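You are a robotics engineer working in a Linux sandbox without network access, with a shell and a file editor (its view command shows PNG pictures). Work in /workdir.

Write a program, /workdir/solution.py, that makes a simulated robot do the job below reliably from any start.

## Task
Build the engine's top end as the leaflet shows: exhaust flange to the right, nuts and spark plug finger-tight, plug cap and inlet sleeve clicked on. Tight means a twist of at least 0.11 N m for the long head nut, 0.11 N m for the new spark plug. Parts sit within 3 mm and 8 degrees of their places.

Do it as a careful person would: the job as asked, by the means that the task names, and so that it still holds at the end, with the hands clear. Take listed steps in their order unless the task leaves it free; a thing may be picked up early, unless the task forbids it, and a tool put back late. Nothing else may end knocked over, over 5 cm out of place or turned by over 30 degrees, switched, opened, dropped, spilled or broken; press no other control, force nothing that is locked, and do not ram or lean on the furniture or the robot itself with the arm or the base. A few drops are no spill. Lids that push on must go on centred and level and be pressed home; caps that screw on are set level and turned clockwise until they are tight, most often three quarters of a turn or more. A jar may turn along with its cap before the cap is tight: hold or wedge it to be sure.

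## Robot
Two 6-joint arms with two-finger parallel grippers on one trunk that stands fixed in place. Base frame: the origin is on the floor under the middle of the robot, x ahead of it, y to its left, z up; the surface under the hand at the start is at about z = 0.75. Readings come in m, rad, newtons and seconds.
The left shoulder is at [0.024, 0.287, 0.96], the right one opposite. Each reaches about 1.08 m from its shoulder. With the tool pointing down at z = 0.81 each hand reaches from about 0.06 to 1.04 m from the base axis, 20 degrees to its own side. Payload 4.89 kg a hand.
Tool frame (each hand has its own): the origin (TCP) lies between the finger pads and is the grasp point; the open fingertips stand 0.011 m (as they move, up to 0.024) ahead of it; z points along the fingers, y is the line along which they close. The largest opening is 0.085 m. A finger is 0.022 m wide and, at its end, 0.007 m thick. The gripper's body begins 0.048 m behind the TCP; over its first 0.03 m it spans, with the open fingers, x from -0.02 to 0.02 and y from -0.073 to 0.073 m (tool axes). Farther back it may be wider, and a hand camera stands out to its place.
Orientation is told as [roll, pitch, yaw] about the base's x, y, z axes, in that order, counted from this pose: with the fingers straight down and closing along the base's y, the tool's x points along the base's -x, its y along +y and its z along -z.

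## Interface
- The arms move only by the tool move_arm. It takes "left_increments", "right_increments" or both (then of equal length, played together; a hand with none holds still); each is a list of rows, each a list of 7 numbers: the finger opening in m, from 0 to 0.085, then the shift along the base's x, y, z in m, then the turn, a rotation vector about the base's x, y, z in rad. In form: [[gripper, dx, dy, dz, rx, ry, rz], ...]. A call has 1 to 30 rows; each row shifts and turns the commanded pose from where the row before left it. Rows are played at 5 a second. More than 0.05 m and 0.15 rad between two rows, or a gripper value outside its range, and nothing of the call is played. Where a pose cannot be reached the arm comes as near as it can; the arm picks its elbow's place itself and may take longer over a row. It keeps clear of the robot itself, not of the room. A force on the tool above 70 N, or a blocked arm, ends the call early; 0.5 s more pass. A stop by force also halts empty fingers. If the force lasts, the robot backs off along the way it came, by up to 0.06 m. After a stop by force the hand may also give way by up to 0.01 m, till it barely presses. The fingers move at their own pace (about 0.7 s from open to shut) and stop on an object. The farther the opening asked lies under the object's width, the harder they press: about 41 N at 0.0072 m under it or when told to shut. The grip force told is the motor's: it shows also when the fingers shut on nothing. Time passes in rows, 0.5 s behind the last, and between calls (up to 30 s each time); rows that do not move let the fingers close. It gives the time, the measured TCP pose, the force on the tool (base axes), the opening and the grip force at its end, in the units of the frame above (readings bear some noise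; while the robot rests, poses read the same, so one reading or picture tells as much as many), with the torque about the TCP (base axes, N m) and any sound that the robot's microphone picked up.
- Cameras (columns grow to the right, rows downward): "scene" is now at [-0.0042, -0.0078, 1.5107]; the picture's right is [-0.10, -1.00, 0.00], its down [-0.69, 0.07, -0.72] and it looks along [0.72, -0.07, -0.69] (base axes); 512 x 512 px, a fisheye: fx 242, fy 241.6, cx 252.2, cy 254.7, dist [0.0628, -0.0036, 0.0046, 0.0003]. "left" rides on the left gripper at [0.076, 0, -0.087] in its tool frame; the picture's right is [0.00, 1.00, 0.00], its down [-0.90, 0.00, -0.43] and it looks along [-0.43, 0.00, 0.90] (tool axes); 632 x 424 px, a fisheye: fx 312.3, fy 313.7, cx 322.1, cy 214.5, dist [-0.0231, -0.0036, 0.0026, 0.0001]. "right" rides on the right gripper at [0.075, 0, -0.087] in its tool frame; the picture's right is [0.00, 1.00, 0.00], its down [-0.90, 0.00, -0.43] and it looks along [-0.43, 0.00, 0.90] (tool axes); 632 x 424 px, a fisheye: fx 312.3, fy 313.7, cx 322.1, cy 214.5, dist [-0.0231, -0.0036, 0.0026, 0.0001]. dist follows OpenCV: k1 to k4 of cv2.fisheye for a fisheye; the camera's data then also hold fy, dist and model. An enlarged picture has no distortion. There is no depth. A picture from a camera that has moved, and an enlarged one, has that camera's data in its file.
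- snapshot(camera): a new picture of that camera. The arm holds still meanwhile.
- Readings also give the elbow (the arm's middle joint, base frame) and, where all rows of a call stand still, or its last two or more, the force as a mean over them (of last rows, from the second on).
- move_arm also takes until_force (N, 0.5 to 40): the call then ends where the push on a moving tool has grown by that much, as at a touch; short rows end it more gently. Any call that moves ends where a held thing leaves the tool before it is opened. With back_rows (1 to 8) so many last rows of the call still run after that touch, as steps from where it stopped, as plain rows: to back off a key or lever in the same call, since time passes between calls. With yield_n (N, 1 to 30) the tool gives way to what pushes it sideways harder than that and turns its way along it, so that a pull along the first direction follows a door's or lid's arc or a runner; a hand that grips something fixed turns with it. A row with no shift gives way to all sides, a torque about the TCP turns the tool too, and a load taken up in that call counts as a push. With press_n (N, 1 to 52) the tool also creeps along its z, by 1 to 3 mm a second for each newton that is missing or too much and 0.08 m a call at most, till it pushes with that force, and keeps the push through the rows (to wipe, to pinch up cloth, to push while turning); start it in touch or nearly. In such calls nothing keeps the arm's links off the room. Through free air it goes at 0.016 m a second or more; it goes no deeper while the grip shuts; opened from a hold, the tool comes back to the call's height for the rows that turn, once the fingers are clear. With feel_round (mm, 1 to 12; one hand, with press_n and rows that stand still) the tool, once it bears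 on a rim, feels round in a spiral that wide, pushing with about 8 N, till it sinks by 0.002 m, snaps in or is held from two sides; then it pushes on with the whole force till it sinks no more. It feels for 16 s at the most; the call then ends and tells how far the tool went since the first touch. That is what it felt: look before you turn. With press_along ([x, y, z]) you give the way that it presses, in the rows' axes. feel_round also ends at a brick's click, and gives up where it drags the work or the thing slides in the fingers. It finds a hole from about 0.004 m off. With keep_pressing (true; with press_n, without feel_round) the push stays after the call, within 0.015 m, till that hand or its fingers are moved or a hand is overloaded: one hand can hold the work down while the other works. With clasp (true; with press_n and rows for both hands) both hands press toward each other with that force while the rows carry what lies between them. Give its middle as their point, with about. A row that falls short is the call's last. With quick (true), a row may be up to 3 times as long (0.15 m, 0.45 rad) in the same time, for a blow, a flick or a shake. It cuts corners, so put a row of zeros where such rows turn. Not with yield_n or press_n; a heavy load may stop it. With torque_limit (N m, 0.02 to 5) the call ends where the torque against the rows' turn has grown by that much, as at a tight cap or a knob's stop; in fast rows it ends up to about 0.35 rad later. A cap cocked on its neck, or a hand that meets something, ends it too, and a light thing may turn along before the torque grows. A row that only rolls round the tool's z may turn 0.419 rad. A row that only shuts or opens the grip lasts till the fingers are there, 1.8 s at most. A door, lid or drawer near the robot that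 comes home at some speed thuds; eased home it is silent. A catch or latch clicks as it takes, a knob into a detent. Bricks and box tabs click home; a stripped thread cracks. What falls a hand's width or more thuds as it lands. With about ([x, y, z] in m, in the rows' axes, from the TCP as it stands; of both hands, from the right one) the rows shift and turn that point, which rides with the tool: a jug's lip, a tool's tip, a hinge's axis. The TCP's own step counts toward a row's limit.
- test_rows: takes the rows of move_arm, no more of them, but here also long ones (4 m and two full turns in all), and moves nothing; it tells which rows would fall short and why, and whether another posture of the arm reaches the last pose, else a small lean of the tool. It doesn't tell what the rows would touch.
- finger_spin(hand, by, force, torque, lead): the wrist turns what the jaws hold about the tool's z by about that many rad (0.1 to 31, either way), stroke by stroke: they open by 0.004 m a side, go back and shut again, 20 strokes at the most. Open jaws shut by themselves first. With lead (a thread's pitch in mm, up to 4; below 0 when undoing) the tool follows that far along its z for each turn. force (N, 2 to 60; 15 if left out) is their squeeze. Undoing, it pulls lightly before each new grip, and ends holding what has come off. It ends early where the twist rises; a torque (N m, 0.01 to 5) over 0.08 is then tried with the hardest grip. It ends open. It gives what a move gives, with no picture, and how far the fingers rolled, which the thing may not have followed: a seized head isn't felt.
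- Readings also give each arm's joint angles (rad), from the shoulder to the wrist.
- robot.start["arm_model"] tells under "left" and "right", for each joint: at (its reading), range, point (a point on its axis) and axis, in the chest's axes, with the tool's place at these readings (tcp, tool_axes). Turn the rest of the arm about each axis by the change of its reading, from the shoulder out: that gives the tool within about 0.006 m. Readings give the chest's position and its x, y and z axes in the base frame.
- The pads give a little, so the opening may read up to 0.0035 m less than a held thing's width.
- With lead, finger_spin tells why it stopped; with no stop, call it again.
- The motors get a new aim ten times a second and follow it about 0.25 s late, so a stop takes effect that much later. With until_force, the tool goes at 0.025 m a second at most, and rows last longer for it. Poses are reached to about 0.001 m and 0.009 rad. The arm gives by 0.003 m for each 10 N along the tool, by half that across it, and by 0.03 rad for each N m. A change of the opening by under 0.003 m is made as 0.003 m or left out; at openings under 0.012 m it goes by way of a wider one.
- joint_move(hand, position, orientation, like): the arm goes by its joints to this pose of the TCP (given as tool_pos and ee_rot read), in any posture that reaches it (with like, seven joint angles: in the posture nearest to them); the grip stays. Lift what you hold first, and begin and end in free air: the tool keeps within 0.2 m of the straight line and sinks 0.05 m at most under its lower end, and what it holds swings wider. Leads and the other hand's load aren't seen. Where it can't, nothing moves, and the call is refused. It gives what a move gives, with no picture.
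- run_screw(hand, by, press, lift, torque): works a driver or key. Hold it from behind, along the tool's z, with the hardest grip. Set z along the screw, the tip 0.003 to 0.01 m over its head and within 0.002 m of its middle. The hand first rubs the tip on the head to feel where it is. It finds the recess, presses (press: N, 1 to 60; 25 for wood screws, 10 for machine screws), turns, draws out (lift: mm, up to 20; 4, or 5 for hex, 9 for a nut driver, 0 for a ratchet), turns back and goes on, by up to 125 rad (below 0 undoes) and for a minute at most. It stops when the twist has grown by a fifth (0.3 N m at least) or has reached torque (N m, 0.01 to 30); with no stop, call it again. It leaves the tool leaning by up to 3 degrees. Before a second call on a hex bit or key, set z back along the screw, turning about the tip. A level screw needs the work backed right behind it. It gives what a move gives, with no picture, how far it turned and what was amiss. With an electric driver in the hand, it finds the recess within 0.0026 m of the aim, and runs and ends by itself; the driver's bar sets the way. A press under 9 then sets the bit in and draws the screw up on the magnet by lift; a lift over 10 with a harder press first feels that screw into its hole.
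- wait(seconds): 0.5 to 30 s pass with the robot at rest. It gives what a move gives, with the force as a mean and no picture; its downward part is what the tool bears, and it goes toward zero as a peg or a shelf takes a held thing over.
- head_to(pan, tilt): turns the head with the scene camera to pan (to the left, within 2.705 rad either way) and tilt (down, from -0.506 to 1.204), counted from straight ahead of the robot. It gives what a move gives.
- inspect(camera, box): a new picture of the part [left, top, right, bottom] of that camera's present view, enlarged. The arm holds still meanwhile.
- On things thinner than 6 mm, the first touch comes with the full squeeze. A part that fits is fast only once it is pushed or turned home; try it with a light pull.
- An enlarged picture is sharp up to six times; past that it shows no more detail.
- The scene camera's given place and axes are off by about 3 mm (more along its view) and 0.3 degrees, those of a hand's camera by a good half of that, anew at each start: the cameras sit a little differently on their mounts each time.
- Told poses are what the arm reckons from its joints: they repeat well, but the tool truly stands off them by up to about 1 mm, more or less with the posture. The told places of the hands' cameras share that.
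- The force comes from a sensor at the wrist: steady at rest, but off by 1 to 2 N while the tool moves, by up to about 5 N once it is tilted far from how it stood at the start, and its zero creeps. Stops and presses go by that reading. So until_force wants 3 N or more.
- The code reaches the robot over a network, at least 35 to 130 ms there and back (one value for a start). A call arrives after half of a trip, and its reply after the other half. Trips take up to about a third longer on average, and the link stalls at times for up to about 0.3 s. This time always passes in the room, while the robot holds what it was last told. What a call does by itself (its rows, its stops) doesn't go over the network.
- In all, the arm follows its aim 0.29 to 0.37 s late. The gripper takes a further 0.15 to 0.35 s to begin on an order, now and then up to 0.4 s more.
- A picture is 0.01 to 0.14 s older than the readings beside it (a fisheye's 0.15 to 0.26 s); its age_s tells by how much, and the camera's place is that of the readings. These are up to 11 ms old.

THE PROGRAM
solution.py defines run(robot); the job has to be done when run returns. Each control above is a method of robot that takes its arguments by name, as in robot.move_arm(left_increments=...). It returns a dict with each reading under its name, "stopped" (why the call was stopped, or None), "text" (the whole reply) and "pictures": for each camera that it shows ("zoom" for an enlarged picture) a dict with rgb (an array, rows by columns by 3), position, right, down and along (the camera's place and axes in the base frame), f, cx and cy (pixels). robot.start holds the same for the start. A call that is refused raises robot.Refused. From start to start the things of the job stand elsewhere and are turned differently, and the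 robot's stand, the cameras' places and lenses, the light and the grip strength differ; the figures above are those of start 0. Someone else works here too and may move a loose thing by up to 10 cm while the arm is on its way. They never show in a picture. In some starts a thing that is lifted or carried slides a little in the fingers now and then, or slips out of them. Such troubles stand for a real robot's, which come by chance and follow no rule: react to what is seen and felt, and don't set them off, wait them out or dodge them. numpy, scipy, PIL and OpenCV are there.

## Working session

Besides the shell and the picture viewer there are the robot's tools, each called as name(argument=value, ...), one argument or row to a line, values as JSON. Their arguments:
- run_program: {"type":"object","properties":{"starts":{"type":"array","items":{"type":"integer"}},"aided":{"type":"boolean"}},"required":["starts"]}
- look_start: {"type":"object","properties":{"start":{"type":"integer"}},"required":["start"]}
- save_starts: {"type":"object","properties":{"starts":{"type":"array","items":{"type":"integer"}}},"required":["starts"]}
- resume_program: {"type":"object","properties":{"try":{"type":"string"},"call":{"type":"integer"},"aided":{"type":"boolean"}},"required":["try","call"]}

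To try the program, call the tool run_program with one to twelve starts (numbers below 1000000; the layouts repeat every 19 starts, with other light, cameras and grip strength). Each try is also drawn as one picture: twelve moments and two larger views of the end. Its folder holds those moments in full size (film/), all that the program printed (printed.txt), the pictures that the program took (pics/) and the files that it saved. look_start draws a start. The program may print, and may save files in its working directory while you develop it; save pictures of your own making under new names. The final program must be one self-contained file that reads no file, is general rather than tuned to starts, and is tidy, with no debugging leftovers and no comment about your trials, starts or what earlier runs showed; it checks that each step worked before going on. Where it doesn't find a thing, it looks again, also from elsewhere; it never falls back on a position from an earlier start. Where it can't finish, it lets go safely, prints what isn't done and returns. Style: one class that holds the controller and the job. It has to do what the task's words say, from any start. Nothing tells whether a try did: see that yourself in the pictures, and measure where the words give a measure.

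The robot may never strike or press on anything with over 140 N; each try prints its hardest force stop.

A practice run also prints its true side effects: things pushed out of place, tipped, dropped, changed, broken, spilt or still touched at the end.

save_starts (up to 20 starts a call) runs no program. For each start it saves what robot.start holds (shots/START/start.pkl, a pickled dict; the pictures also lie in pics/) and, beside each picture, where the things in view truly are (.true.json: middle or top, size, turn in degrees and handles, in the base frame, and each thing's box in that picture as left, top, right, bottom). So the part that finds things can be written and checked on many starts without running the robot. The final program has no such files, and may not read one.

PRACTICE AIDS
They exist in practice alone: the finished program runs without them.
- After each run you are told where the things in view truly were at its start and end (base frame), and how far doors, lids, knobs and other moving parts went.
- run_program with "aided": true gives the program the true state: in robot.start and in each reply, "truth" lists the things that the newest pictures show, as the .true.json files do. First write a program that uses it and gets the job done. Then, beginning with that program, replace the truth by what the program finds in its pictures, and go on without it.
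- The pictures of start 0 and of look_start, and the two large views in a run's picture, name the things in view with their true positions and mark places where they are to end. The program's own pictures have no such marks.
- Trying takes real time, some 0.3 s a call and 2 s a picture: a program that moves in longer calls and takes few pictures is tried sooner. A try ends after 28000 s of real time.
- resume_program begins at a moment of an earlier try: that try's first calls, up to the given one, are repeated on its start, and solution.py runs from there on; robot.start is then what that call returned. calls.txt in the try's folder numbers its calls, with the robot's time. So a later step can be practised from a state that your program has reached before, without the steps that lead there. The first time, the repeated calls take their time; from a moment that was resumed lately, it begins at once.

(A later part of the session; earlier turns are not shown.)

```bash
cd /workdir && cat src/d_control.py src/e_station.py src/f_plan.py src/g_handle.py
```

```text
class TopEndBuilder:
    """Drives the two arms and does the job."""

    def __init__(self, robot):
        self.robot = robot
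        self.reading = robot.start
        self.arms = {hand: self.read_arm(hand) for hand in HANDS}
        self.engine = self.sheet = None
        self.fixtures = []
        self.loose = []
        self.fitted = []

    # ------------------------------------------------------------ readings and arm geometry

    def read_arm(self, hand):
        model = self.reading["arm_model"][hand]
        point, across = np.array(model["point"]), np.array(model["axis"][1])
        wrist = point[5] + np.array(model["axis"][5]) * ((point[6] - point[5]) @ model["axis"][5])
        picture = self.reading["pictures"][hand]
        view = make_view(picture)
        return SimpleNamespace(
            base=point[0] + self.reading["chest position"], side=(point[0] - point[5]) @ across,
            upper=np.linalg.norm(np.cross(point[3] - point[0], across)),
            fore=np.linalg.norm(np.cross(point[4] - point[3], across)),
            knuckle=np.linalg.norm(wrist - point[5]), length=np.linalg.norm(wrist - model["tcp"]),
            aim=self.tool(hand), opening=WIDE_OPEN, held=None, engine=None,
            lens=view, mount=inverse(self.tool(hand)) @ view.pose, correction=frame())

    def tool(self, hand):
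        axes = Rotation.from_euler("xyz", self.reading[hand + "_ee_rot"]).as_matrix() @ np.diag([-1.0, 1.0, -1.0])
        return frame(self.reading[hand + "_tool_pos"], axes)

    def gap(self, hand):
        return self.reading[hand + "_finger_gap"]

    def force(self, hand):
        return np.array(self.reading[hand + "_force"])

    def wrist_axes(self, hand, position, along):
        """The wrist's middle, the elbow's axis and the axis about which the tool swings."""
        arm = self.arms[hand]
        wrist = position - arm.length * along
        out = wrist[:2] - arm.base[:2]
        bearing = np.arctan2(out[1], out[0]) + np.arcsin(np.clip(arm.side / np.linalg.norm(out), -1, 1))
        across = heading(bearing + np.pi / 2)
        return wrist, across, unit(np.cross(along, across))

    def roll(self, hand, pose):
        """The turn of the last joint at a tool pose."""
        _, _, hinge = self.wrist_axes(hand, pose[:3, 3], pose[:3, 2])
        return float(np.arctan2(-pose[:3, 1] @ hinge, -pose[:3, 0] @ hinge))

    def rolled(self, hand, position, along, roll):
        """The tool pose with this place, direction and turn of the last joint."""
        _, _, hinge = self.wrist_axes(hand, position, along)
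        x = turn(-along * roll) @ -hinge
        return frame(position, np.column_stack([x, np.cross(along, x), along]))

    def spare_reach(self, hand, pose):
        """How much farther the arm could stretch at a tool pose."""
        arm = self.arms[hand]
        wrist, across, hinge = self.wrist_axes(hand, pose[:3, 3], pose[:3, 2])
        return arm.upper + arm.fore - np.linalg.norm(wrist - arm.knuckle * hinge + arm.side * across - arm.base)

    def pulled_in(self, hand, pose, spare=0.015):
        """The pose, shifted towards the arm's base as far as it takes to reach it."""
        inward = unit((self.arms[hand].base - pose[:3, 3]) * [1, 1, 0])
        for _ in range(60):
            if self.spare_reach(hand, pose) >= spare:
                break
            pose = shifted(pose, 5 * MM * inward)
        return pose

    def arm_balls(self, hand, pose):
        """Wrist and forearm as balls in the base frame; None where the pose is out of reach."""
        arm = self.arms[hand]
        wrist, across, hinge = self.wrist_axes(hand, pose[:3, 3], pose[:3, 2])
        knuckle = wrist - arm.knuckle * hinge
        end = knuckle + arm.side * across
        span = np.linalg.norm(end - arm.base)
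        awkward = pose[2, 2] > -0.25 or abs(pose[:3, 2] @ across) > 0.9 or pose[:3, 2] @ np.cross(across, UP) < -0.62
        if awkward or not 0.2 < span < arm.upper + arm.fore - 0.003 or abs(self.roll(hand, pose)) > ROLL_LIMIT:
            return None
        reach = (end - arm.base) / span
        foot = (span ** 2 + arm.upper ** 2 - arm.fore ** 2) / (2 * span)
        elbow = arm.base + foot * reach + np.sqrt(arm.upper ** 2 - foot ** 2) * np.cross(reach, across)
        return np.array([[*wrist, 0.058], [*knuckle, 0.07], [*(knuckle + end) / 2, 0.06],
                         *[[*(end + share * (elbow - end)), 0.075] for share in (0, 0.15, 0.3, 0.5, 0.75, 1)]])

    def room(self, hand, pose, boxes, opening=None, load=None):
        """How far arm, hand and load (balls in the tool frame) keep from the boxes; -1 if out of reach."""
        limbs = self.arm_balls(hand, pose)
        if limbs is None:
            return -1.0
        balls = hand_balls(self.arms[hand].opening if opening is None else opening)
        if load is not None:
            balls = np.vstack([balls, load])
        return clearance(np.vstack([limbs, np.column_stack([carry(pose, balls[:, :3]), balls[:, 3]])]), boxes)

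    # ------------------------------------------------------------ moving

    def play(self, hand, poses, **options):
        """Play tool poses as rows. Gives the reason if the arm was stopped early."""
        arm = self.arms[hand]
        for first in range(0, len(poses), 30):
            chain = [arm.aim, *poses[first:first + 30]]
            rows = [[arm.opening, *(b[:3, 3] - a[:3, 3]).tolist(), *turn_between(a[:3, :3], b[:3, :3]).tolist()]
                    for a, b in zip(chain, chain[1:])]
            self.reading = self.robot.move_arm(**{hand + "_increments": rows}, **options)
            arm.aim = chain[-1]
            if self.reading["stopped"] or "press_n" in options:
                arm.aim = self.tool(hand)
            if self.reading["stopped"]:
                return self.reading["stopped"]
        return None

    def path(self, hand, start, goal, pace=0.04):
        """Poses along a straight line, eased at both ends, with the last joint inside its range."""
        tip = swing(start[:3, 2], goal[:3, 2])
        first, last = self.roll(hand, start), self.roll(hand, goal)
        shift = goal[:3, 3] - start[:3, 3]
        count = int(max(1, 1.5 * np.linalg.norm(shift) / pace, 1.5 * (np.linalg.norm(tip) + abs(last - first)) / 0.14))
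        while True:
            shares = np.linspace(0, 1, count + 2)[1:]
            poses = [self.rolled(hand, start[:3, 3] + s * shift, turn(s * tip) @ start[:3, 2], first + s * (last - first))
                     for s in shares ** 2 * (3 - 2 * shares)]
            if all(np.linalg.norm(turn_between(a[:3, :3], b[:3, :3])) < 0.148 for a, b in zip([start, *poses], poses)):
                return poses
            count += 1 + count // 8

    def glide(self, hand, *goals, pace=0.04):
        """Go through the goals in straight lines and come to rest."""
        poses = [self.arms[hand].aim]
        for goal in goals:
            poses += self.path(hand, poses[-1], goal, pace)
        stopped = self.play(hand, poses[1:] + [poses[-1]])
        if stopped:
            raise Setback(f"the {hand} arm {stopped}")

    def route(self, hand, goal):
        """Stops on the lowest way to a goal that keeps clear of everything, or None."""
        arm = self.arms[hand]
        start, boxes = arm.aim, self.obstacles()
        load = None if arm.held is None else load_balls(arm.held)
        ends = [(pose[:3, 3], self.room(hand, pose, boxes, load=load)) for pose in (start, goal)]

        def surplus(pose):
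            wanted = min(0.02, *[max(room, -0.02) + 0.3 * np.linalg.norm(pose[:3, 3] - at) for at, room in ends])
            return self.room(hand, pose, boxes, load=load) - wanted

        best, lowest = (-0.01, None), min(start[2, 3], goal[2, 3])
        for height, spare, late in itertools.product(lowest + np.arange(0, 0.33, 0.025), (0.015, 0.09), (False, True)):
            raised = [self.pulled_in(hand, shifted(pose, (height - pose[2, 3]) * UP), spare) if height > pose[2, 3] + 0.003 else pose
                      for pose in (start, goal)]
            if late:
                raised.insert(1, self.pulled_in(hand, frame((raised[0] + raised[1])[:3, 3] / 2 - [0.08, 0, 0], start[:3, :3]), spare))
            stops = [pose for pose, before in zip([*raised, goal], [start, *raised]) if pose is not before]
            worst = np.inf
            for pose in (pose for a, b in zip([start, *stops], stops) for pose in self.path(hand, a, b, 0.02)):
                worst = min(worst, surplus(pose))
                if worst < best[0]:
                    break
            if worst > -0.002:
                return stops
            if worst > best[0]:
                best = worst, stops
        return best[1]

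    def travel(self, hand, goal):
        stops = self.route(hand, goal)
        if stops is None:
            raise Setback(f"no clear way for the {hand} hand")
        self.glide(hand, *stops, pace=0.045 if self.arms[hand].held is None else 0.03)

    def settle(self, hand, goal):
        """Reach a pose closely. The arm ignores very small steps, so each correction comes from above."""
        arm = self.arms[hand]
        self.glide(hand, goal, pace=0.015)
        for _ in range(3):
            miss = goal[:3, 3] - self.tool(hand)[:3, 3]
            twist = turn_between(self.tool(hand)[:3, :3], goal[:3, :3])
            if np.linalg.norm(miss[:2]) < 0.3 * MM and abs(miss[2]) < 0.6 * MM and np.linalg.norm(twist) < 0.005:
                return
            arm.aim = frame(goal[:3, 3] - 0.8 * miss, turn(-0.8 * twist) @ goal[:3, :3])
            self.play(hand, [shifted(goal, 3 * MM * UP), goal, goal])

    def feel(self, hand, by, force, step=2 * MM):
        """Shift the tool until the push on it grows by force. Tells whether it was stopped."""
        start, count = self.arms[hand].aim, int(np.ceil(np.linalg.norm(by) / step))
        return self.play(hand, [shifted(start, np.asarray(by) * k / count) for k in range(1, count + 1)], until_force=force) is not None

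    def set_jaws(self, hand, opening):
        arm = self.arms[hand]
        arm.opening = float(np.clip(opening, 0, WIDE_OPEN))
        self.play(hand, [arm.aim] * 3)

    def parking(self, hand):
        return downward([0.42, 0.8 * self.arms[hand].base[1], BENCH_HEIGHT + 0.33], np.pi)

    def park(self, hand):
        if not np.allclose(self.arms[hand].aim, self.parking(hand), atol=0.01):
            self.travel(hand, self.parking(hand))

    def take_over(self, hand):
        """Clear the bench for one hand by parking the other."""
        self.park(HANDS[1 - HANDS.index(hand)])

    # ------------------------------------------------------------ taking pictures

    def camera(self, hand, pose):
        """The hand's camera as it would be at a tool pose."""
        arm = self.arms[hand]
        return SimpleNamespace(**{**vars(arm.lens), "pose": pose @ arm.mount @ arm.correction})

    def look(self, hand, point, radius):
        """An enlarged picture of the surroundings of a point, from where the hand stands."""
        arm, tool = self.arms[hand], self.tool(hand)
        lens = self.camera(hand, tool)
        middle = project(lens, point)
        half = max(lens.focal[0] * np.arctan(radius / np.linalg.norm(point - lens.pose[:3, 3])), 45)
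        size = np.array(lens.image.shape[1::-1])
        low = np.clip(middle - half, 0, size - 60)
        high = np.clip(middle + half, low + 60, size)
        view = make_view(self.robot.inspect(camera=hand, box=[int(v) for v in (*low, *high)])["pictures"]["zoom"])
        told = frame(view.pose[:3, 3], (tool @ arm.mount)[:3, :3])
        view.lens, view.tool = told @ arm.correction, told @ inverse(arm.mount)
        view.pose = view.lens @ inverse(told) @ view.pose
        view.fingers = finger_boxes(view.tool, self.gap(hand))
        return view

    def viewpoint(self, hand, point, distance, slant=0.15, side=None):
        """A tool pose from which the camera sees a point freely, about slant off the vertical.

        side is the wished heading from the point to the camera.
        """
        arm, boxes = self.arms[hand], self.obstacles()
        tall = [b for b in boxes if box_distances(point[None], [b])[0, 0] > 0.02]
        wish = yaw_of(arm.aim) if side is None else side
        options = itertools.product(wish + np.radians([0, 30, -30, 60, -60, 90, -90, 135, -135, 180]),
                                    slant + np.array([0, 0.2, 0.4]), (0, -0.25, 0.25, 0.5), (1, 1.3))
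        costs = lambda o: abs(o[0] - wish) * (0.15 if side is None else 0.6) + 2 * (o[1] - slant) + abs(o[2]) + o[3]
        for yaw, off, lean, farther in sorted(options, key=costs):
            if not -0.02 < off - lean < 0.56:
                continue
            eye = point + distance * farther * (np.cos(off) * UP + np.sin(off) * heading(yaw))
            pose = downward((0, 0, 0), yaw, lean)
            pose = shifted(pose, eye - (pose @ arm.mount)[:3, 3])
            sight = point + np.outer(np.linspace(0.05, 1, 20), eye - point)
            if self.room(hand, pose, boxes) > 0.015 and box_distances(sight, tall).min() > 0.008:
                return pose
        return None

    def look_from_above(self, hand, point, radius, distance, slant=0.15, side=None):
        pose = self.viewpoint(hand, point, distance, slant, side)
        if pose is None:
            return None
        self.travel(hand, pose)
        return self.look(hand, point, radius)

    # ------------------------------------------------------------ the bench and the engine

    def obstacles(self, but=None):
        """Everything that a hand has to keep clear of, as boxes; the first is the bench."""
        parts = [part for part in self.loose + self.fitted if part is not getattr(but, "was", but)]
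        return [*self.fixtures, *solids(ENGINE, self.engine), *[b for part in parts for b in solids(part.kind, part.pose)]]

    def find_station(self):
        """Find the engine and the leaflet with the head's camera, and map the workplace round them."""
        for pan, tilt in [(None, None), (0, 0.75), (0.3, 0.75), (-0.3, 0.75), (0, 0.55)]:
            if pan is not None:
                for hand in HANDS:
                    self.glide(hand, self.parking(hand))
                self.robot.head_to(pan=pan, tilt=tilt)
            view = make_view(self.robot.snapshot(camera="scene")["pictures"]["scene"])
            engines = matches(plan_of(view, np.array([0.8, 0, BENCH_HEIGHT]), 0.6, 4 * MM), ENGINE_LOOK, 0.4, 4)
            if not engines or engines[0][0] < 0.2:
                continue
            engine = engines[0][1]
            sheets = matches(plan_of(view, carry(engine, [0.22, 0, 0]), 0.6, 4 * MM), SHEET_LOOK, 0.22, 4)
            if sheets and sheets[0][0] > 0.25:
                self.sheet = shifted(sheets[0][1], -engine[:3, 3])
                return self.move_map(engine)
        raise Unfinished("the engine and its leaflet are not in sight")

    def move_map(self, engine):
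        self.engine = engine
        self.fixtures = [box(engine, *corners) for corners in WORKPLACE] + solids(SHEET, shifted(self.sheet, engine[:3, 3]))

    def vantage(self, hand, roll):
        """A tool pose over the engine with this turn of the wrist, drawn back until it is clear."""
        for back in np.arange(0, 0.1, 0.01):
            pose = self.pulled_in(hand, self.rolled(hand, carry(self.engine, [-back, 0, 0.225]), -UP, roll))
            if self.room(hand, pose, self.obstacles()) > 0.025:
                break
        return pose

    def calibrate(self, hand):
        """Measure the engine and the mount of the hand's camera together.

        Views of the engine at several turns of the wrist give the camera's tilt, and a view of
        the fingers gives its place.
        """
        arm = self.arms[hand]
        self.take_over(hand)
        arm.opening = 0.055
        views = []
        for roll in (-2.1, 0, 2.1):
            self.travel(hand, self.vantage(hand, roll))
            views.append(self.look(hand, carry(self.engine, [-0.01, 0, 0.09]), 0.125))
        fingers = self.look(hand, self.tool(hand)[:3, 3], 0.048)
        strips = placed(fingers.tool, finger_edges(self.gap(hand)))
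        found = matches(plan_of(views[1], self.engine[:3, 3], 0.2, 1.5 * MM), ENGINE_LOOK, 0.03, 1)
        engine, correction = found[0][1] if found else self.engine, frame()
        for reaches in ((8, 5, 3, 2), (3, 3, 2, 1.5, 1, 0.7, 0.5, 0.5)):
            rough = reaches[0] > 3
            seen = [seen_edges(ENGINE, engine, view) for view in views]
            seen = [edges[edges[:, 2] < 5 * MM] if rough else edges for edges in seen]

            def changed(values):
                return correction @ frame(values[:3], turn(values[3:6])), nudged(engine, values[6:12], np.eye(3), engine[:3, 3])

            def scene(values):
                mount, pose = changed(values)
                pairs = [(view, placed(shifted(pose, offset), edges))
                         for view, edges, offset in zip(views, seen, values[12:].reshape(-1, 3))]
                return [(remounted(view, mount), edges) for view, edges in pairs + [(fingers, strips)] * (not rough)]

            spread = [0.002] * 3 + [0.005] * 3 + [0.005] * 3 + [0.001, 0.001, 0.01] + [1e-6 if rough else 0.001] * 3 * len(views)
            values, quality = fit_edges(scene, spread, reaches, sweep=False)
            correction, engine = changed(values)
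        arm.correction = arm.correction @ correction
        arm.engine = upright(carry(engine, [0, 0, 0.12]) - 0.12 * UP, yaw_of(engine))
        return quality

    # ------------------------------------------------------------ choosing hand and grip

    def station_cost(self, hand, tool, opening, rise, boxes):
        """How awkward it is to work at a tool pose and come to it from rise above; inf if it cannot be done."""
        raised = shifted(tool, rise * UP)
        if self.room(hand, tool, boxes[:1], opening) < -MM or self.room(hand, raised, boxes, opening) < 3 * MM:
            return np.inf
        room = self.room(hand, tool, boxes[1:], opening)
        if room < -0.5 * MM:
            return np.inf
        spare = min(self.spare_reach(hand, tool), self.spare_reach(hand, raised))
        return (0.5 * np.exp(-room / (6 * MM)) + 0.6 * np.exp(-spare / 0.015)
                + 0.03 * abs(self.roll(hand, tool)) + 0.5 * max(abs(self.roll(hand, tool)) - 2.5, 0))

    def moves(self, part, goals, rise):
        """The ways to take a part to one of the goal poses, the easiest first."""
        sort, boxes, found = part.kind, self.obstacles(but=part), []
        for hand, grip in itertools.product(HANDS, sort.side_grips if is_lying(part.pose) else sort.grips):
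            picks = [(self.station_cost(hand, self.above_bench(pose @ grip.tool), grip.width + PICK_PLAY, 0.03, boxes), pose)
                     for pose in likenesses(sort, part.pose)]
            cost, start = min(picks, key=lambda pick: pick[0])
            for goal in goals if cost < np.inf else []:
                total = cost + grip.cost + self.station_cost(hand, goal @ grip.tool, grip.width + RELEASE_PLAY, rise, boxes)
                total += 0.3 * (np.sign(self.arms[hand].base[1]) != np.sign((start - self.engine)[1, 3]))
                found.append(SimpleNamespace(cost=total, hand=hand, grip=grip, start=start, goal=goal))
        return sorted((move for move in found if move.cost < np.inf), key=lambda move: move.cost)

    def above_bench(self, tool):
        """A grasp pose, raised if need be so that the fingertips stay off the bench."""
        lowest = carry(tool, [[x, 0, tip_reach(0.02)] for x in (-0.011, 0.011)])[:, 2].min()
        return shifted(tool, max(self.engine[2, 3] + 0.3 * MM - lowest, 0) * UP)

    def fitting_move(self, part, seat):
        """The easiest way to take a part straight to its seat, or None."""
        if is_lying(part.pose):
            return None
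        goals = likenesses(part.kind, shifted(self.engine @ seat.pose, seat.let_go * UP))
        return next(iter(self.moves(part, goals, seat.entry - seat.let_go + HOVER)), None)

    def free_spots(self, part):
        """Places on the bench with room round them, the nearest and freest first."""
        spots = carry(self.engine, [(x, y, 0) for x in np.arange(-0.16, 0.13, 0.02) for y in np.arange(-0.46, 0.26, 0.02)])
        spots = spots[spots[:, 0] > self.engine[0, 3] - 0.185 + part.kind.radius]
        room = box_distances(spots + 2 * MM * UP, self.obstacles(but=part)[1:]).min(1) - part.kind.high[0] * 1.3
        costs = np.linalg.norm(spots - carry(self.engine, [-0.12, 0, 0]), axis=1) - 5 * np.minimum(room, 0.045)
        chosen = []
        for spot in spots[np.argsort(costs)][room[np.argsort(costs)] > 0.012]:
            if all(np.linalg.norm(spot - other) > 0.045 for other in chosen):
                chosen.append(spot)
        return chosen[:8]

    def staging_move(self, part, seat, lay=True):
        """A way to set a part down so that it can be taken to its seat from there, or None."""
        sort, yaws = part.kind, np.arange(24) * np.pi / 12
        for spot in self.free_spots(part):
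            for move in self.moves(part, [upright(spot, yaw) for yaw in yaws], 0.03)[:1 + 20 * (sort.period > 2)]:
                if self.fitting_move(SimpleNamespace(kind=sort, pose=move.goal, was=part), seat):
                    return move
        for spot in self.free_spots(part) if lay and is_lying(part.pose) else []:
            goals = [lying(spot + sort.lies_at * UP - heading(yaw) * sort.height / 2, yaw) for yaw in yaws[8:17]]
            for move in self.moves(part, goals, 0.03)[:3]:
                if self.staging_move(SimpleNamespace(kind=sort, pose=move.goal, was=part), seat, False):
                    return move
        return None

    # ------------------------------------------------------------ picking up and setting down

    def look_at(self, hand, sort, pose):
        return self.look(hand, middle_of(sort, pose), max(1.25 * sort.radius, 0.025))

    def measure(self, hand, sort, pose, views, spread):
        pose, quality = fit_part(sort, pose, views, spread)
        if quality < FAIR_FIT:
            raise Setback(f"the {sort.name} is not where it was seen")
        return pose

    def pick(self, part, move):
        hand, grip, sort = move.hand, move.grip, part.kind
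        arm, pose = self.arms[hand], move.start
        self.take_over(hand)
        arm.opening = grip.width + PICK_PLAY
        above = self.look_from_above(hand, middle_of(sort, pose), 1.25 * sort.radius + 0.015, 0.16 + sort.radius,
                                     0.05, yaw_of(pose @ grip.tool))
        views = [above] if above else []
        if above:
            part.pose = pose = self.measure(hand, sort, pose, views, [2 * MM, 2 * MM, 0.5 * MM, 0, 0, 0.06])
        self.travel(hand, self.hover_over(pose @ grip.tool, sort, pose))
        views.append(self.look_at(hand, sort, pose))
        part.pose = pose = self.measure(hand, sort, pose, views[-1:], [1.5 * MM, 1.5 * MM, 0.5 * MM, 0, 0, 0.03])
        part.pose = pose = self.measure(hand, sort, pose, views, [0.7 * MM, 0.7 * MM, 1.0 * MM, 0, 0, 0.02])
        grasp = self.above_bench(pose @ grip.tool)
        self.glide(hand, self.hover_over(grasp, sort, pose, 3 * MM), pace=0.015)
        if self.feel(hand, (grasp - arm.aim)[:3, 3], 6, 4 * MM):
            if (self.tool(hand) - grasp)[2, 3] > 2 * MM:
                raise Setback(f"a finger came down on something beside the {sort.name}")
            self.glide(hand, shifted(arm.aim, 0.9 * MM * UP))
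        else:
            self.play(hand, [arm.aim] * 2)
        self.set_jaws(hand, grip.width - sort.squeeze - 2 * MM * (sort is NUT))
        if abs(self.gap(hand) - grip.width) > 3.5 * MM:
            raise Setback(f"the fingers did not close on the {sort.name}")
        self.loose = [other for other in self.loose if other is not part]
        arm.held = SimpleNamespace(kind=sort, home=pose, width=self.gap(hand), grip=inverse(self.tool(hand)) @ pose)
        self.glide(hand, shifted(arm.aim, 0.028 * UP), pace=0.012)
        self.check_grip(hand)

    def hover_over(self, grasp, sort, pose, margin=0.012):
        """The grasp pose, raised until the fingertips clear the part's top by a margin."""
        top = max(middle[2] + abs(axes[2]) @ half for middle, axes, half, _ in solids(sort, pose))
        lowest = carry(grasp, [[x, 0, tip_reach(0.02)] for x in (-0.011, 0.011)])[:, 2].min()
        return shifted(grasp, (top + margin - lowest) * UP)

    def check_grip(self, hand, view=None):
        """Measure how the held part sits in the fingers."""
        held = self.arms[hand].held
        if abs(self.gap(hand) - held.width) > 2.5 * MM:
            raise Setback(f"the {held.kind.name} has left the fingers")
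        view = view or self.look_at(hand, held.kind, self.tool(hand) @ held.grip)
        wide = held.kind.radius > 0.04
        spread = np.array([0.7, 0.7 if wide else 0.2, 1.5, 30 if wide else 2, 40, 10 if wide else 2]) * MM
        for looser in (1, 3):
            pose, quality = fit_part(held.kind, view.tool @ held.grip, [view], looser * spread, axes=view.tool[:3, :3])
            if quality >= FAIR_FIT:
                held.grip = inverse(view.tool) @ pose
                return
        raise Setback(f"the {held.kind.name} cannot be made out in the fingers")

    def holding_at(self, hand, pose, rise=0.0):
        """The tool pose that holds the part rise above a pose."""
        return shifted(pose, rise * UP) @ inverse(self.arms[hand].held.grip)

    def release(self, hand, rise):
        arm = self.arms[hand]
        self.set_jaws(hand, arm.held.width + RELEASE_PLAY)
        arm.held = None
        self.glide(hand, shifted(arm.aim, rise * UP), pace=0.015)

    def set_down(self, hand, pose):
        """Stand the held part on the bench, or on whatever it came from, and let go."""
        arm = self.arms[hand]
        sort = arm.held.kind
        self.travel(hand, self.holding_at(hand, pose, 0.028))
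        self.check_grip(hand)
        self.glide(hand, self.holding_at(hand, pose, 5 * MM), pace=0.012)
        if not self.feel(hand, -9 * MM * UP, 3, 1 * MM):
            raise Setback(f"the {sort.name} met no support")
        self.glide(hand, shifted(arm.aim, 0.8 * MM * UP))
        part = SimpleNamespace(kind=sort, pose=pose)
        self.release(hand, (self.hover_over(arm.aim, sort, pose) - arm.aim)[2, 3])
        self.loose.append(part)
        return part

    # ------------------------------------------------------------ fitting

    def line_up(self, hand, seat, goal):
        """Hold the part just over the way into its seat. Gives the seat as this hand finds it."""
        arm = self.arms[hand]
        rise = seat.entry + HOVER
        self.travel(hand, self.holding_at(hand, arm.engine @ goal, rise))
        middle = carry(arm.engine @ goal, [0, 0, seat.entry])
        view = self.look(hand, middle + 0.01 * UP, max(0.05, 1.3 * seat.kind.radius))
        self.check_grip(hand, view)
        screens = [] if seat.kind.height < 2 * MM else solids(seat.kind, view.tool @ arm.held.grip)
        screens += [b for part in self.fitted if part.kind.height > 0.02 for b in solids(part.kind, part.pose)]
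        engine, quality = fit_part(ENGINE, arm.engine, [view], [0.7 * MM, 0.7 * MM, 0.2 * MM, 0, 0, 0.001], screens=screens)
        pose = (engine if quality >= FAIR_FIT else arm.engine) @ goal
        self.settle(hand, self.holding_at(hand, pose, seat.entry + 2.5 * MM))
        return pose

    def height_over(self, hand, pose):
        """How high the held part is above a pose."""
        return (self.tool(hand) @ self.arms[hand].held.grip - pose)[2, 3]

    def lower(self, hand, seat, pose):
        """Take the held part down to where the hand lets go, feeling round wherever it catches."""
        arm = self.arms[hand]
        for _ in range(4):
            before = self.height_over(hand, pose)
            self.feel(hand, (seat.let_go - before - (seat.let_go == 0) * 3 * MM) * UP, 5, 3 * MM)
            if self.height_over(hand, pose) < seat.let_go + 1.5 * MM:
                return True
            if seat.kind.height < 2 * MM:
                return False
            self.play(hand, [arm.aim] * 3, press_n=8, feel_round=3, press_along=[0, 0, -1])
            if self.height_over(hand, pose) < seat.let_go + 1.5 * MM:
                return True
            if self.height_over(hand, pose) > before - 4 * MM:
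                return False
        return False
```

```bash
cd /workdir && cat dev/xbase.py dev/x4.py dev/x5.py dev/harness.py dev/show.py dev/t.py dev/mont.py dev/p1.py dev/mock.py truth.py
```

```text
sys.path.insert(0,'/workdir')
_fit_part=fit_part
LOG=SimpleNamespace(n=0,tag='')
def fit_part(sort,pose,views,spread,axes=np.eye(3),screens=()):
    p,q=_fit_part(sort,pose,views,spread,axes,screens); v=views[-1]; LOG.n+=1
    name=f"{LOG.n:03d}_{sort.name.split()[-1]}_{sys._getframe(1).f_code.co_name}"
    print(f"    fit {name} q {q:.2f} shift {np.round(axes.T@(middle_of(sort,p)-middle_of(sort,pose))*1000,2)} turn {np.round(np.degrees(axes.T@turn_between(pose[:3,:3],p[:3,:3])),1)}")
    e=seen_edges(sort,p,v,screens)
    if len(e): cv2.imwrite(name+'_fit.jpg',draw(v,placed(p,e)))
    dumpview(v,name,fit=dict(kind=sort.name,start=pose,end=p,spread=spread,axes=axes,screens=list(screens)))
    return p,q
class Spy:
    def __init__(s,robot): s._r=robot; s.start=robot.start; s.Refused=robot.Refused; s.n=0
    def __getattr__(s,name):
        f=getattr(s._r,name)
        def g(**k):
            s.n+=1; return f(**k)
        return g
class X(TopEndBuilder):
    def __init__(s,robot,state=None):
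        robot=Spy(robot); byname={k.name:k for k in KINDS}
        if state:
            st=pickle.load(open(state,'rb')); robot.n=st.pop('calls'); s.__dict__.update(st); s.robot=robot; s.reading=robot.start
            for p in s.loose+s.fitted+[a.held for a in s.arms.values() if a.held]: p.kind=byname[p.kind]
            return
        super().__init__(robot)
        s.engine=E=upright([0.7745,-0.0693,0.75])
        foot=np.array([[0.941,-0.171,.75],[0.98,0.25,.75]]); d=foot[1]-foot[0]
        L=upright(foot.mean(0),np.arctan2(d[1],d[0])-np.pi/2)@frame((0,0,0),turn([0,np.radians(29),0]))
        s.fixtures=[box(E,*c) for c in [((-192,-660,-50),(410,452,0)),((-600,-775,-750),(600,-675,1500)),((430,-700,-750),(530,1200,1500)),((-35,460,-750),(450,1500,1500)),
           ((-144,290,0),(85,378,3)),((-144,308,0),(85,316,12)),((-144,352,0),(85,360,12)),((-143,-164,0),(35,-134,3)),((-143,-156,0),(35,-142,12)),((-134,-361,0),(-94,-321,20))]]+[box(L,(0,-212,0),(5,212,304))]
        import json
        T=json.load(open('/workdir/shots/0/pics/000_scene.true.json'))['things']
        s.loose=[SimpleNamespace(kind=byname[t['name']],pose=truth_pose(t,byname[t['name']])) for t in T]
        for p in s.loose:
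            if p.kind.height<.002: p.pose=upright(p.pose[:3,3],0)
    def save(s,name):
        st={k:v for k,v in s.__dict__.items() if k not in('robot','reading')}; st['calls']=s.robot.n
        cp=lambda p:SimpleNamespace(**{**vars(p),'kind':p.kind.name})
        st['loose']=[cp(p) for p in s.loose]; st['fitted']=[cp(p) for p in s.fitted]
        st['arms']={h:SimpleNamespace(**{**vars(a),'held':a.held and cp(a.held)}) for h,a in s.arms.items()}
        pickle.dump(st,open(name+'.state','wb')); print('STATE',name,'call',s.robot.n,'clock',s.reading['clock'])
    def say(s,hand,what):
        r=s.reading; t=s.tool(hand); a=s.arms[hand]
        txt=' | '.join(l for l in r.get('text','').split('\n') if not l.startswith(('left','right','clock','chest','head')))
        part=f" part {np.round(((t@a.held.grip)[:3,3]-s.engine[:3,3])*1000,1)}" if a.held else ''
        print(f"{r['clock']:6.1f} #{s.robot.n} {what}: tcp {np.round((t[:3,3]-s.engine[:3,3])*1000,1)}{part} F {np.round(s.force(hand),1)} M {np.round(r[hand+'_moment'],2)} gap {s.gap(hand)*1000:.1f}/{r[hand+'_finger_force']} {txt}")
    def play(s,hand,poses,**o):
        r=super().play(hand,poses,**o)
        if o or r: s.say(hand,str(o))
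        return r
    def set_jaws(s,hand,o): super().set_jaws(hand,o); s.say(hand,f'jaws {o*1000:.1f}')
    def settle(s,hand,g): super().settle(hand,g); s.say(hand,f'settled miss {np.round((s.tool(hand)-g)[:3,3]*1000,2)}')
    def shot(s,hand,point,radius,name):
        v=s.look(hand,np.array(point),radius); LOG.n+=1; dumpview(v,f'{LOG.n:03d}_{name}'); return v
    def scene_shot(s,name,point=None,half=40):
        if not hasattr(s,'sc'): s.sc=make_view(s.robot.snapshot(camera='scene')['pictures']['scene'])
        u,v=project(s.sc,carry(s.engine,[0,0,.11]) if point is None else point)
        v=make_view(s.robot.inspect(camera='scene',box=[int(u-half),int(v-half),int(u+half),int(v+half)])['pictures']['zoom']); LOG.n+=1; dumpview(v,f'{LOG.n:03d}_{name}')
    def travel(s,hand,goal):
        try: super().travel(hand,goal)
        except Setback: print('TRAVEL FAIL',why(s,hand,s.arms[hand].aim),'->',why(s,hand,goal)); raise
    def parts(s,K): return [p for p in s.loose if p.kind is K]
    def fetch(s,seat,part=None):
        part=part or s.parts(seat.kind)[0]; print('=====',seat.kind.name)
        m=s.fitting_move(part,seat); s.pick(part,m)
        return m.hand,shifted(inverse(s.engine)@m.goal,-seat.let_go*UP)
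    def simple(s,seat):
        h,goal=s.fetch(seat)
        for k in range(3):
            pose=s.line_up(h,seat,goal); ok=s.lower(h,seat,pose); print('  lowered',ok,round(s.height_over(h,pose)*1000,1))
            try: s.check_grip(h)
            except Setback as e: print(e)
            if ok: break
            s.glide(h,s.holding_at(h,pose,seat.entry+HOVER),pace=.015)
        s.release(h,seat.entry-s.height_over(h,pose)+.02+seat.kind.height*(seat.kind is DOWEL)); s.fitted.append(SimpleNamespace(kind=seat.kind,pose=s.engine@seat.pose))
        s.scene_shot('done'); s.save(f'n{len(s.fitted)}')
def run(robot):
    x=X(robot)
    for h in HANDS: print('cal',x.calibrate(h),x.arms[h].engine[:3,3],x.arms[h].correction[:3,3]*1000)
    x.save('cal')
    for seat in LEAFLET[:7]: x.simple(seat)
class Y(X):
    def __init__(s,robot): TopEndBuilder.__init__(s,Spy(robot))
def run(robot):
    x=Y(robot); x.find_station(); print('scene',x.engine[:3,3],yaw_of(x.engine),x.sheet[:3,3])
    n=0
    for h,ys in (('left',(.33,.17)),('right',(-.06,-.26,-.46))):
        q=x.calibrate(h); a=x.arms[h]; print('cal',h,round(q,2),a.engine[:3,3],round(yaw_of(a.engine),4),a.correction[:3,3]*1000,turn_between(np.eye(3),a.correction[:3,:3]))
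        x.move_map(a.engine); a.opening=.085
        for i,y in enumerate(ys):
            for xx in (-.08,.10)[::(-1)**i]:
                p=carry(x.engine,[xx,y,0]); v=x.look_from_above(h,p,.16,.35,.22,np.pi)
                if v is None: print('no view',xx,y); continue
                n+=1; dumpview(v,f's{n:02d}',aim=p,engine=x.engine,sheet=x.sheet)
        if h=='left':
            v=x.look_from_above(h,carry(shifted(x.sheet,x.engine[:3,3]),[.24,.07,0]),.075,.3,.8,np.pi)
            if v: dumpview(v,'leaf')
    print('clock',x.reading['clock'])


# ======================================================================= DEV
import pickle, time, sys, os
np.set_printoptions(precision=4,suppress=True,linewidth=170)
exec(open('/workdir/dev/show.py').read())
def why(b,hand,pose,opening=None,boxes=None):
    a=b.arms[hand]; B=boxes or b.obstacles(); L=b.arm_balls(hand,pose)
    if L is None: return f'unreachable spare {b.spare_reach(hand,pose):.3f} roll {b.roll(hand,pose):.2f}'
    hb=hand_balls(a.opening if opening is None else opening); n=len(hb)
    if a.held: hb=np.vstack([hb,load_balls(a.held)])
    balls=np.vstack([L,np.column_stack([carry(pose,hb[:,:3]),hb[:,3]])]); D=box_distances(balls[:,:3],B)-balls[:,3:]; i,j=np.unravel_index(D.argmin(),D.shape)
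    return f'room {D.min()*1000:.1f} ball {"arm%d"%i if i<len(L) else ("hand" if i-len(L)<n else "load",np.round(hb[i-len(L)]*1000))} box {j} at {np.round((B[j][0]-b.engine[:3,3])*1000)} half {np.round(B[j][2]*1000)}'
def mkview(pic):
    return make_view(pic)
def lv(f): return mkview(pickle.load(open(f+'.pkl','rb')))
def moved(v,d):
    return SimpleNamespace(**{**vars(v),'pose':v.pose@frame(d[:3],turn(d[3:6]))})
def dumpview(v,name,**extra):
    d={k:x for k,x in vars(v).items() if k not in('image','features')}; d.update(extra)
    cv2.imwrite(name+'.png',(np.clip(v.image,0,1)*255+0.5).astype(np.uint8)[:,:,::-1]); pickle.dump(d,open(name+'.vw','wb'))
def loadview(name):
    name=name[:-3] if name.endswith('.vw') else name
    v=SimpleNamespace(**pickle.load(open(name+'.vw','rb'))); v.image=cv2.imread(name+'.png')[:,:,::-1].astype(np.float32)/255; v.fingers=[(*b,0.0)[:4] for b in v.fingers]; return v
def draw(v,edges,s=1,col=(0,255,0),im=None):
    if im is None:
        im=(np.clip(v.image,0,1)*255).astype(np.uint8)[:,:,::-1].copy()
        if s!=1: im=cv2.resize(im,None,fx=s,fy=s,interpolation=cv2.INTER_CUBIC)
    for p in project(v,edges[:,:3]):
        if np.all(abs(p)<5000): cv2.circle(im,tuple(np.round(((p+0.5)*s-0.5)*16).astype(int)),16,col,-1,cv2.LINE_AA,4)
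    return im
def drawpart(v,sort,pose,**k): return draw(v,placed(pose,seen_edges(sort,pose,v)),**k)
def ortho(v,pose,half,step,grid=None):
    im=np.nan_to_num(sample(v,project(v,plan_grid(pose,half,step))))[::-1,::-1,::-1]
    im=(np.clip(im,0,1)*255).astype(np.uint8).copy(); n=im.shape[0]
    if grid:
        for k in range(-int(half/grid),int(half/grid)+1):
            p=int(round((n-1)/2-k*grid/step))
            o=im.copy(); cv2.line(o,(p,0),(p,n),(0,255,255),1); cv2.line(o,(0,p),(n,p),(0,255,255),1); im=cv2.addWeighted(o,0.25,im,0.75,0)
            cv2.putText(im,f'{k*grid*1000:.0f}',(p+1,n-4),0,0.35,(0,255,255),1); cv2.putText(im,f'{k*grid*1000:.0f}',(1,p-2),0,0.35,(0,255,255),1)
    return im
def truth_pose(t,K):
    c=np.array(t['centre']); yaw=np.radians(t['yaw'])
    if t['tilt']>45:
        p=lying(c,yaw+LYING_YAW); return shifted(p,-p[:3,2]*K.height/2)
    p=upright(c-UP*K.height/2,yaw)
    if K is BARREL: p=p@frame([-.007,0,0])
    if K is NUT or K is PLUG: p=p@upright([0,0,0],np.pi/2)
    return p
LYING_YAW=-np.pi/2
import sys,pickle,glob,json,os,time
sys.path.insert(0,'/workdir/dev'); sys.path.insert(0,'/workdir')
from mont import mont
exec(compile(''.join(open(f).read() for f in sorted(glob.glob('/workdir/src/*.py'))),'/tmp/core_t.py','exec'))
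open('/tmp/core_t.py','w').write(''.join(open(f).read() for f in sorted(glob.glob('/workdir/src/*.py'))))
np.set_printoptions(precision=4,suppress=True,linewidth=170)
exec(open('/workdir/dev/show.py').read())
import sys,cv2,numpy as np
def mont(files,cols=3,size=632,out='/tmp/m.png',flip=False):
    ims=[]
    for f in files:
        im=cv2.imread(f) if isinstance(f,str) else f
        if im is None: continue
        if flip: im=im[::-1,::-1]
        s=size/max(im.shape[:2]); im=cv2.resize(im,None,fx=s,fy=s,interpolation=cv2.INTER_AREA)
        c=np.zeros((size,size,3),np.uint8); c[:im.shape[0],:im.shape[1]]=im[:size,:size]
        if isinstance(f,str): cv2.putText(c,f.split('/')[-1][:-4],(4,16),0,0.55,(0,255,255),2)
        ims.append(c)
    while len(ims)%cols: ims.append(ims[0]*0)
    cv2.imwrite(out,np.vstack([np.hstack(ims[i:i+cols]) for i in range(0,len(ims),cols)]))
if __name__=='__main__':
    mont(sys.argv[3:],int(sys.argv[1]),int(sys.argv[2]))
from t import *
from mock import Mock
from truth import truth
exec(open('/workdir/dev/harness.py').read())
ENG={}
def setup(s):
    b=TopEndBuilder(Mock(s)); T=truth(s); byname={k.name:k for k in KINDS}
    g=[t for t in T if t['name']=='green foot gasket'][0]['centre']
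    b.engine=E=upright([round((g[0]-.805)/.05)*.05+0.7745,round((g[1]-.265)/.05)*.05-0.0693,.75])
    foot=np.array([[0.941-.7745,-0.171+.0693,0],[0.98-.7745,0.25+.0693,0]])+E[:3,3]; d=foot[1]-foot[0]
    L=upright(foot.mean(0),np.arctan2(d[1],d[0])-np.pi/2)@frame((0,0,0),turn([0,np.radians(29),0]))
    b.fixtures=[box(E,*c) for c in [((-192,-660,-50),(410,452,0)),((-600,-775,-750),(600,-675,1500)),((430,-700,-750),(530,1200,1500)),((-35,460,-750),(450,1500,1500)),
           ((-144,290,0),(85,378,3)),((-144,308,0),(85,316,12)),((-144,352,0),(85,360,12)),((-143,-164,0),(35,-134,3)),((-143,-156,0),(35,-142,12)),((-134,-361,0),(-94,-321,20))]]+[box(L,(0,-212,0),(5,212,304))]
    b.loose=[SimpleNamespace(kind=byname[t['name']],pose=truth_pose(t,byname[t['name']])) for t in T]
    return b
def desc(b,m):
    t=m.start@m.grip.tool; u=m.goal@m.grip.tool
    f=lambda t:f"lean {np.degrees(angle_between(t[:3,2],-UP)):.0f} roll {b.roll(m.hand,t):.1f} spare {b.spare_reach(m.hand,t)*1000:.0f}"
    return f"{m.hand} cost {m.cost:.2f} w {m.grip.width*1000:.0f} pick[{f(t)}] place[{f(u)}] at {np.round((m.goal[:3,3]-b.engine[:3,3])*1000)}{' LYING' if is_lying(m.goal) else ''}"
if __name__=='__main__':
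  for s in map(int,sys.argv[1:]):
    b=setup(s); print('== start',s)
    for seat in LEAFLET:
        ps=[p for p in b.loose if p.kind is seat.kind]
        if ps:
            p=ps[0]; t0=time.time()
            for k in range(3):
                m=b.fitting_move(p,seat)
                if m: print(f' {seat.kind.name:20s}',desc(b,m),f'{time.time()-t0:.1f}s'); break
                m=b.staging_move(p,seat)
                if not m: print(f' {seat.kind.name:20s} NO PLAN !!!!',np.round((p.pose[:3,3]-b.engine[:3,3])*1000)); break
                print(f'   stage {seat.kind.name:14s}',desc(b,m),f'{time.time()-t0:.1f}s'); p.pose=m.goal
            b.loose=[q for q in b.loose if q is not p]
        b.fitted.append(SimpleNamespace(kind=seat.kind,pose=b.engine@seat.pose))
import pickle,numpy as np,copy
from scipy.spatial.transform import Rotation as R
class Mock:
    class Refused(Exception): pass
    def __init__(s,start=0):
        s.start=pickle.load(open(f'/workdir/shots/{start}/start.pkl','rb')); s.r=dict(s.start); s.mount={}; s.calls=0
        for h in('left','right'):
            p=s.start['pictures'][h]; s.mount[h]=np.linalg.inv(s.tool(h))@s.T(p['position'],np.column_stack([p['right'],p['down'],p['along']]))
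    def T(s,p,A): t=np.eye(4); t[:3,:3]=A; t[:3,3]=p; return t
    def tool(s,h): return s.T(s.r[h+'_tool_pos'],R.from_euler('xyz',s.r[h+'_ee_rot']).as_matrix()@np.diag([-1,1,-1.]))
    def move_arm(s,**k):
        s.r=dict(s.r); s.calls+=1
        for h in('left','right'):
            rows=k.get(h+'_increments')
            if not rows: continue
            assert len(rows)<=30
            for row in rows:
                assert np.linalg.norm(row[1:4])<=.05 and np.linalg.norm(row[4:])<=.15,row
                s.r[h+'_tool_pos']=(np.array(s.r[h+'_tool_pos'])+row[1:4]).tolist()
                s.r[h+'_ee_rot']=(R.from_rotvec(row[4:])*R.from_euler('xyz',s.r[h+'_ee_rot'])).as_euler('xyz').tolist(); s.r[h+'_finger_gap']=row[0]
            s.r['clock']+=.2*len(rows)+.5
        return s.r
    def inspect(s,camera,box):
        if camera=='scene': p=s.start['pictures']['scene']
        else:
            c=s.tool(camera)@s.mount[camera]; p=dict(position=c[:3,3],right=c[:3,0],down=c[:3,1],along=c[:3,2])
        p=dict(p,rgb=np.zeros((632,632,3),np.uint8),f=600,cx=316,cy=316); p.pop('dist',0); p.pop('fy',0)
        return dict(pictures={'zoom':p})
    def snapshot(s,camera): return dict(s.r,pictures=s.start['pictures'])
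    def __getattr__(s,n): return lambda **k:s.r
import json,glob,sys
def truth(s):
    out={}
    for c in ('scene','left','right'):
        for t in json.load(open(f'shots/{s}/pics/000_{c}.true.json'))['things']:
            out[(t['name'],tuple(t['centre']))]=t
    return sorted(out.values(),key=lambda t:t['name'])
if __name__=='__main__':
    import pickle
    for s in range(19):
        d=pickle.load(open(f'shots/{s}/start.pkl','rb'))
        print('---',s,d['left_tool_pos'],d['right_tool_pos'],d['head pan, tilt'],d['chest position'])
        for t in truth(s): print('  ',t['name'],t['centre'],t['size'],t['yaw'],t['tilt'])
```

```bash
cd /workdir && python3 dev/mont.py 5 400 runs/013_start{1,3,6,7,9,10,11,12,13,14}/leaf.png && ls runs/013_start1 && cat runs/013_start1/printed.txt | head -40
```

```text
calls.txt
film
film.png
leaf.png
leaf.vw
pics
printed.txt
s01.png
s01.vw
s02.png
s02.vw
s03.png
s03.vw
s04.png
s04.vw
s05.png
s05.vw
s06.png
s06.vw
s07.png
s07.vw
s08.png
s08.vw
s09.png
s09.vw
s10.png
s10.vw
solution.py
scene [ 0.776 -0.072  0.75 ] 0.0 [0.184 0.016 0.   ]
cal left 0.85 [ 0.7745 -0.0705  0.7509] -0.0004 [2.5996 2.0977 1.6834] [-0.0019  0.0007 -0.0001]
cal right 0.88 [ 0.774  -0.0702  0.7506] 0.0 [ 0.1414  2.4471 -1.0608] [-0.0023  0.0044 -0.0003]
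clock 79.4[ WARN:0@0.061] global loadsave.cpp:275 findDecoder imread_('runs/013_start7/leaf.png'): can't open/read file: check file path/integrity
```

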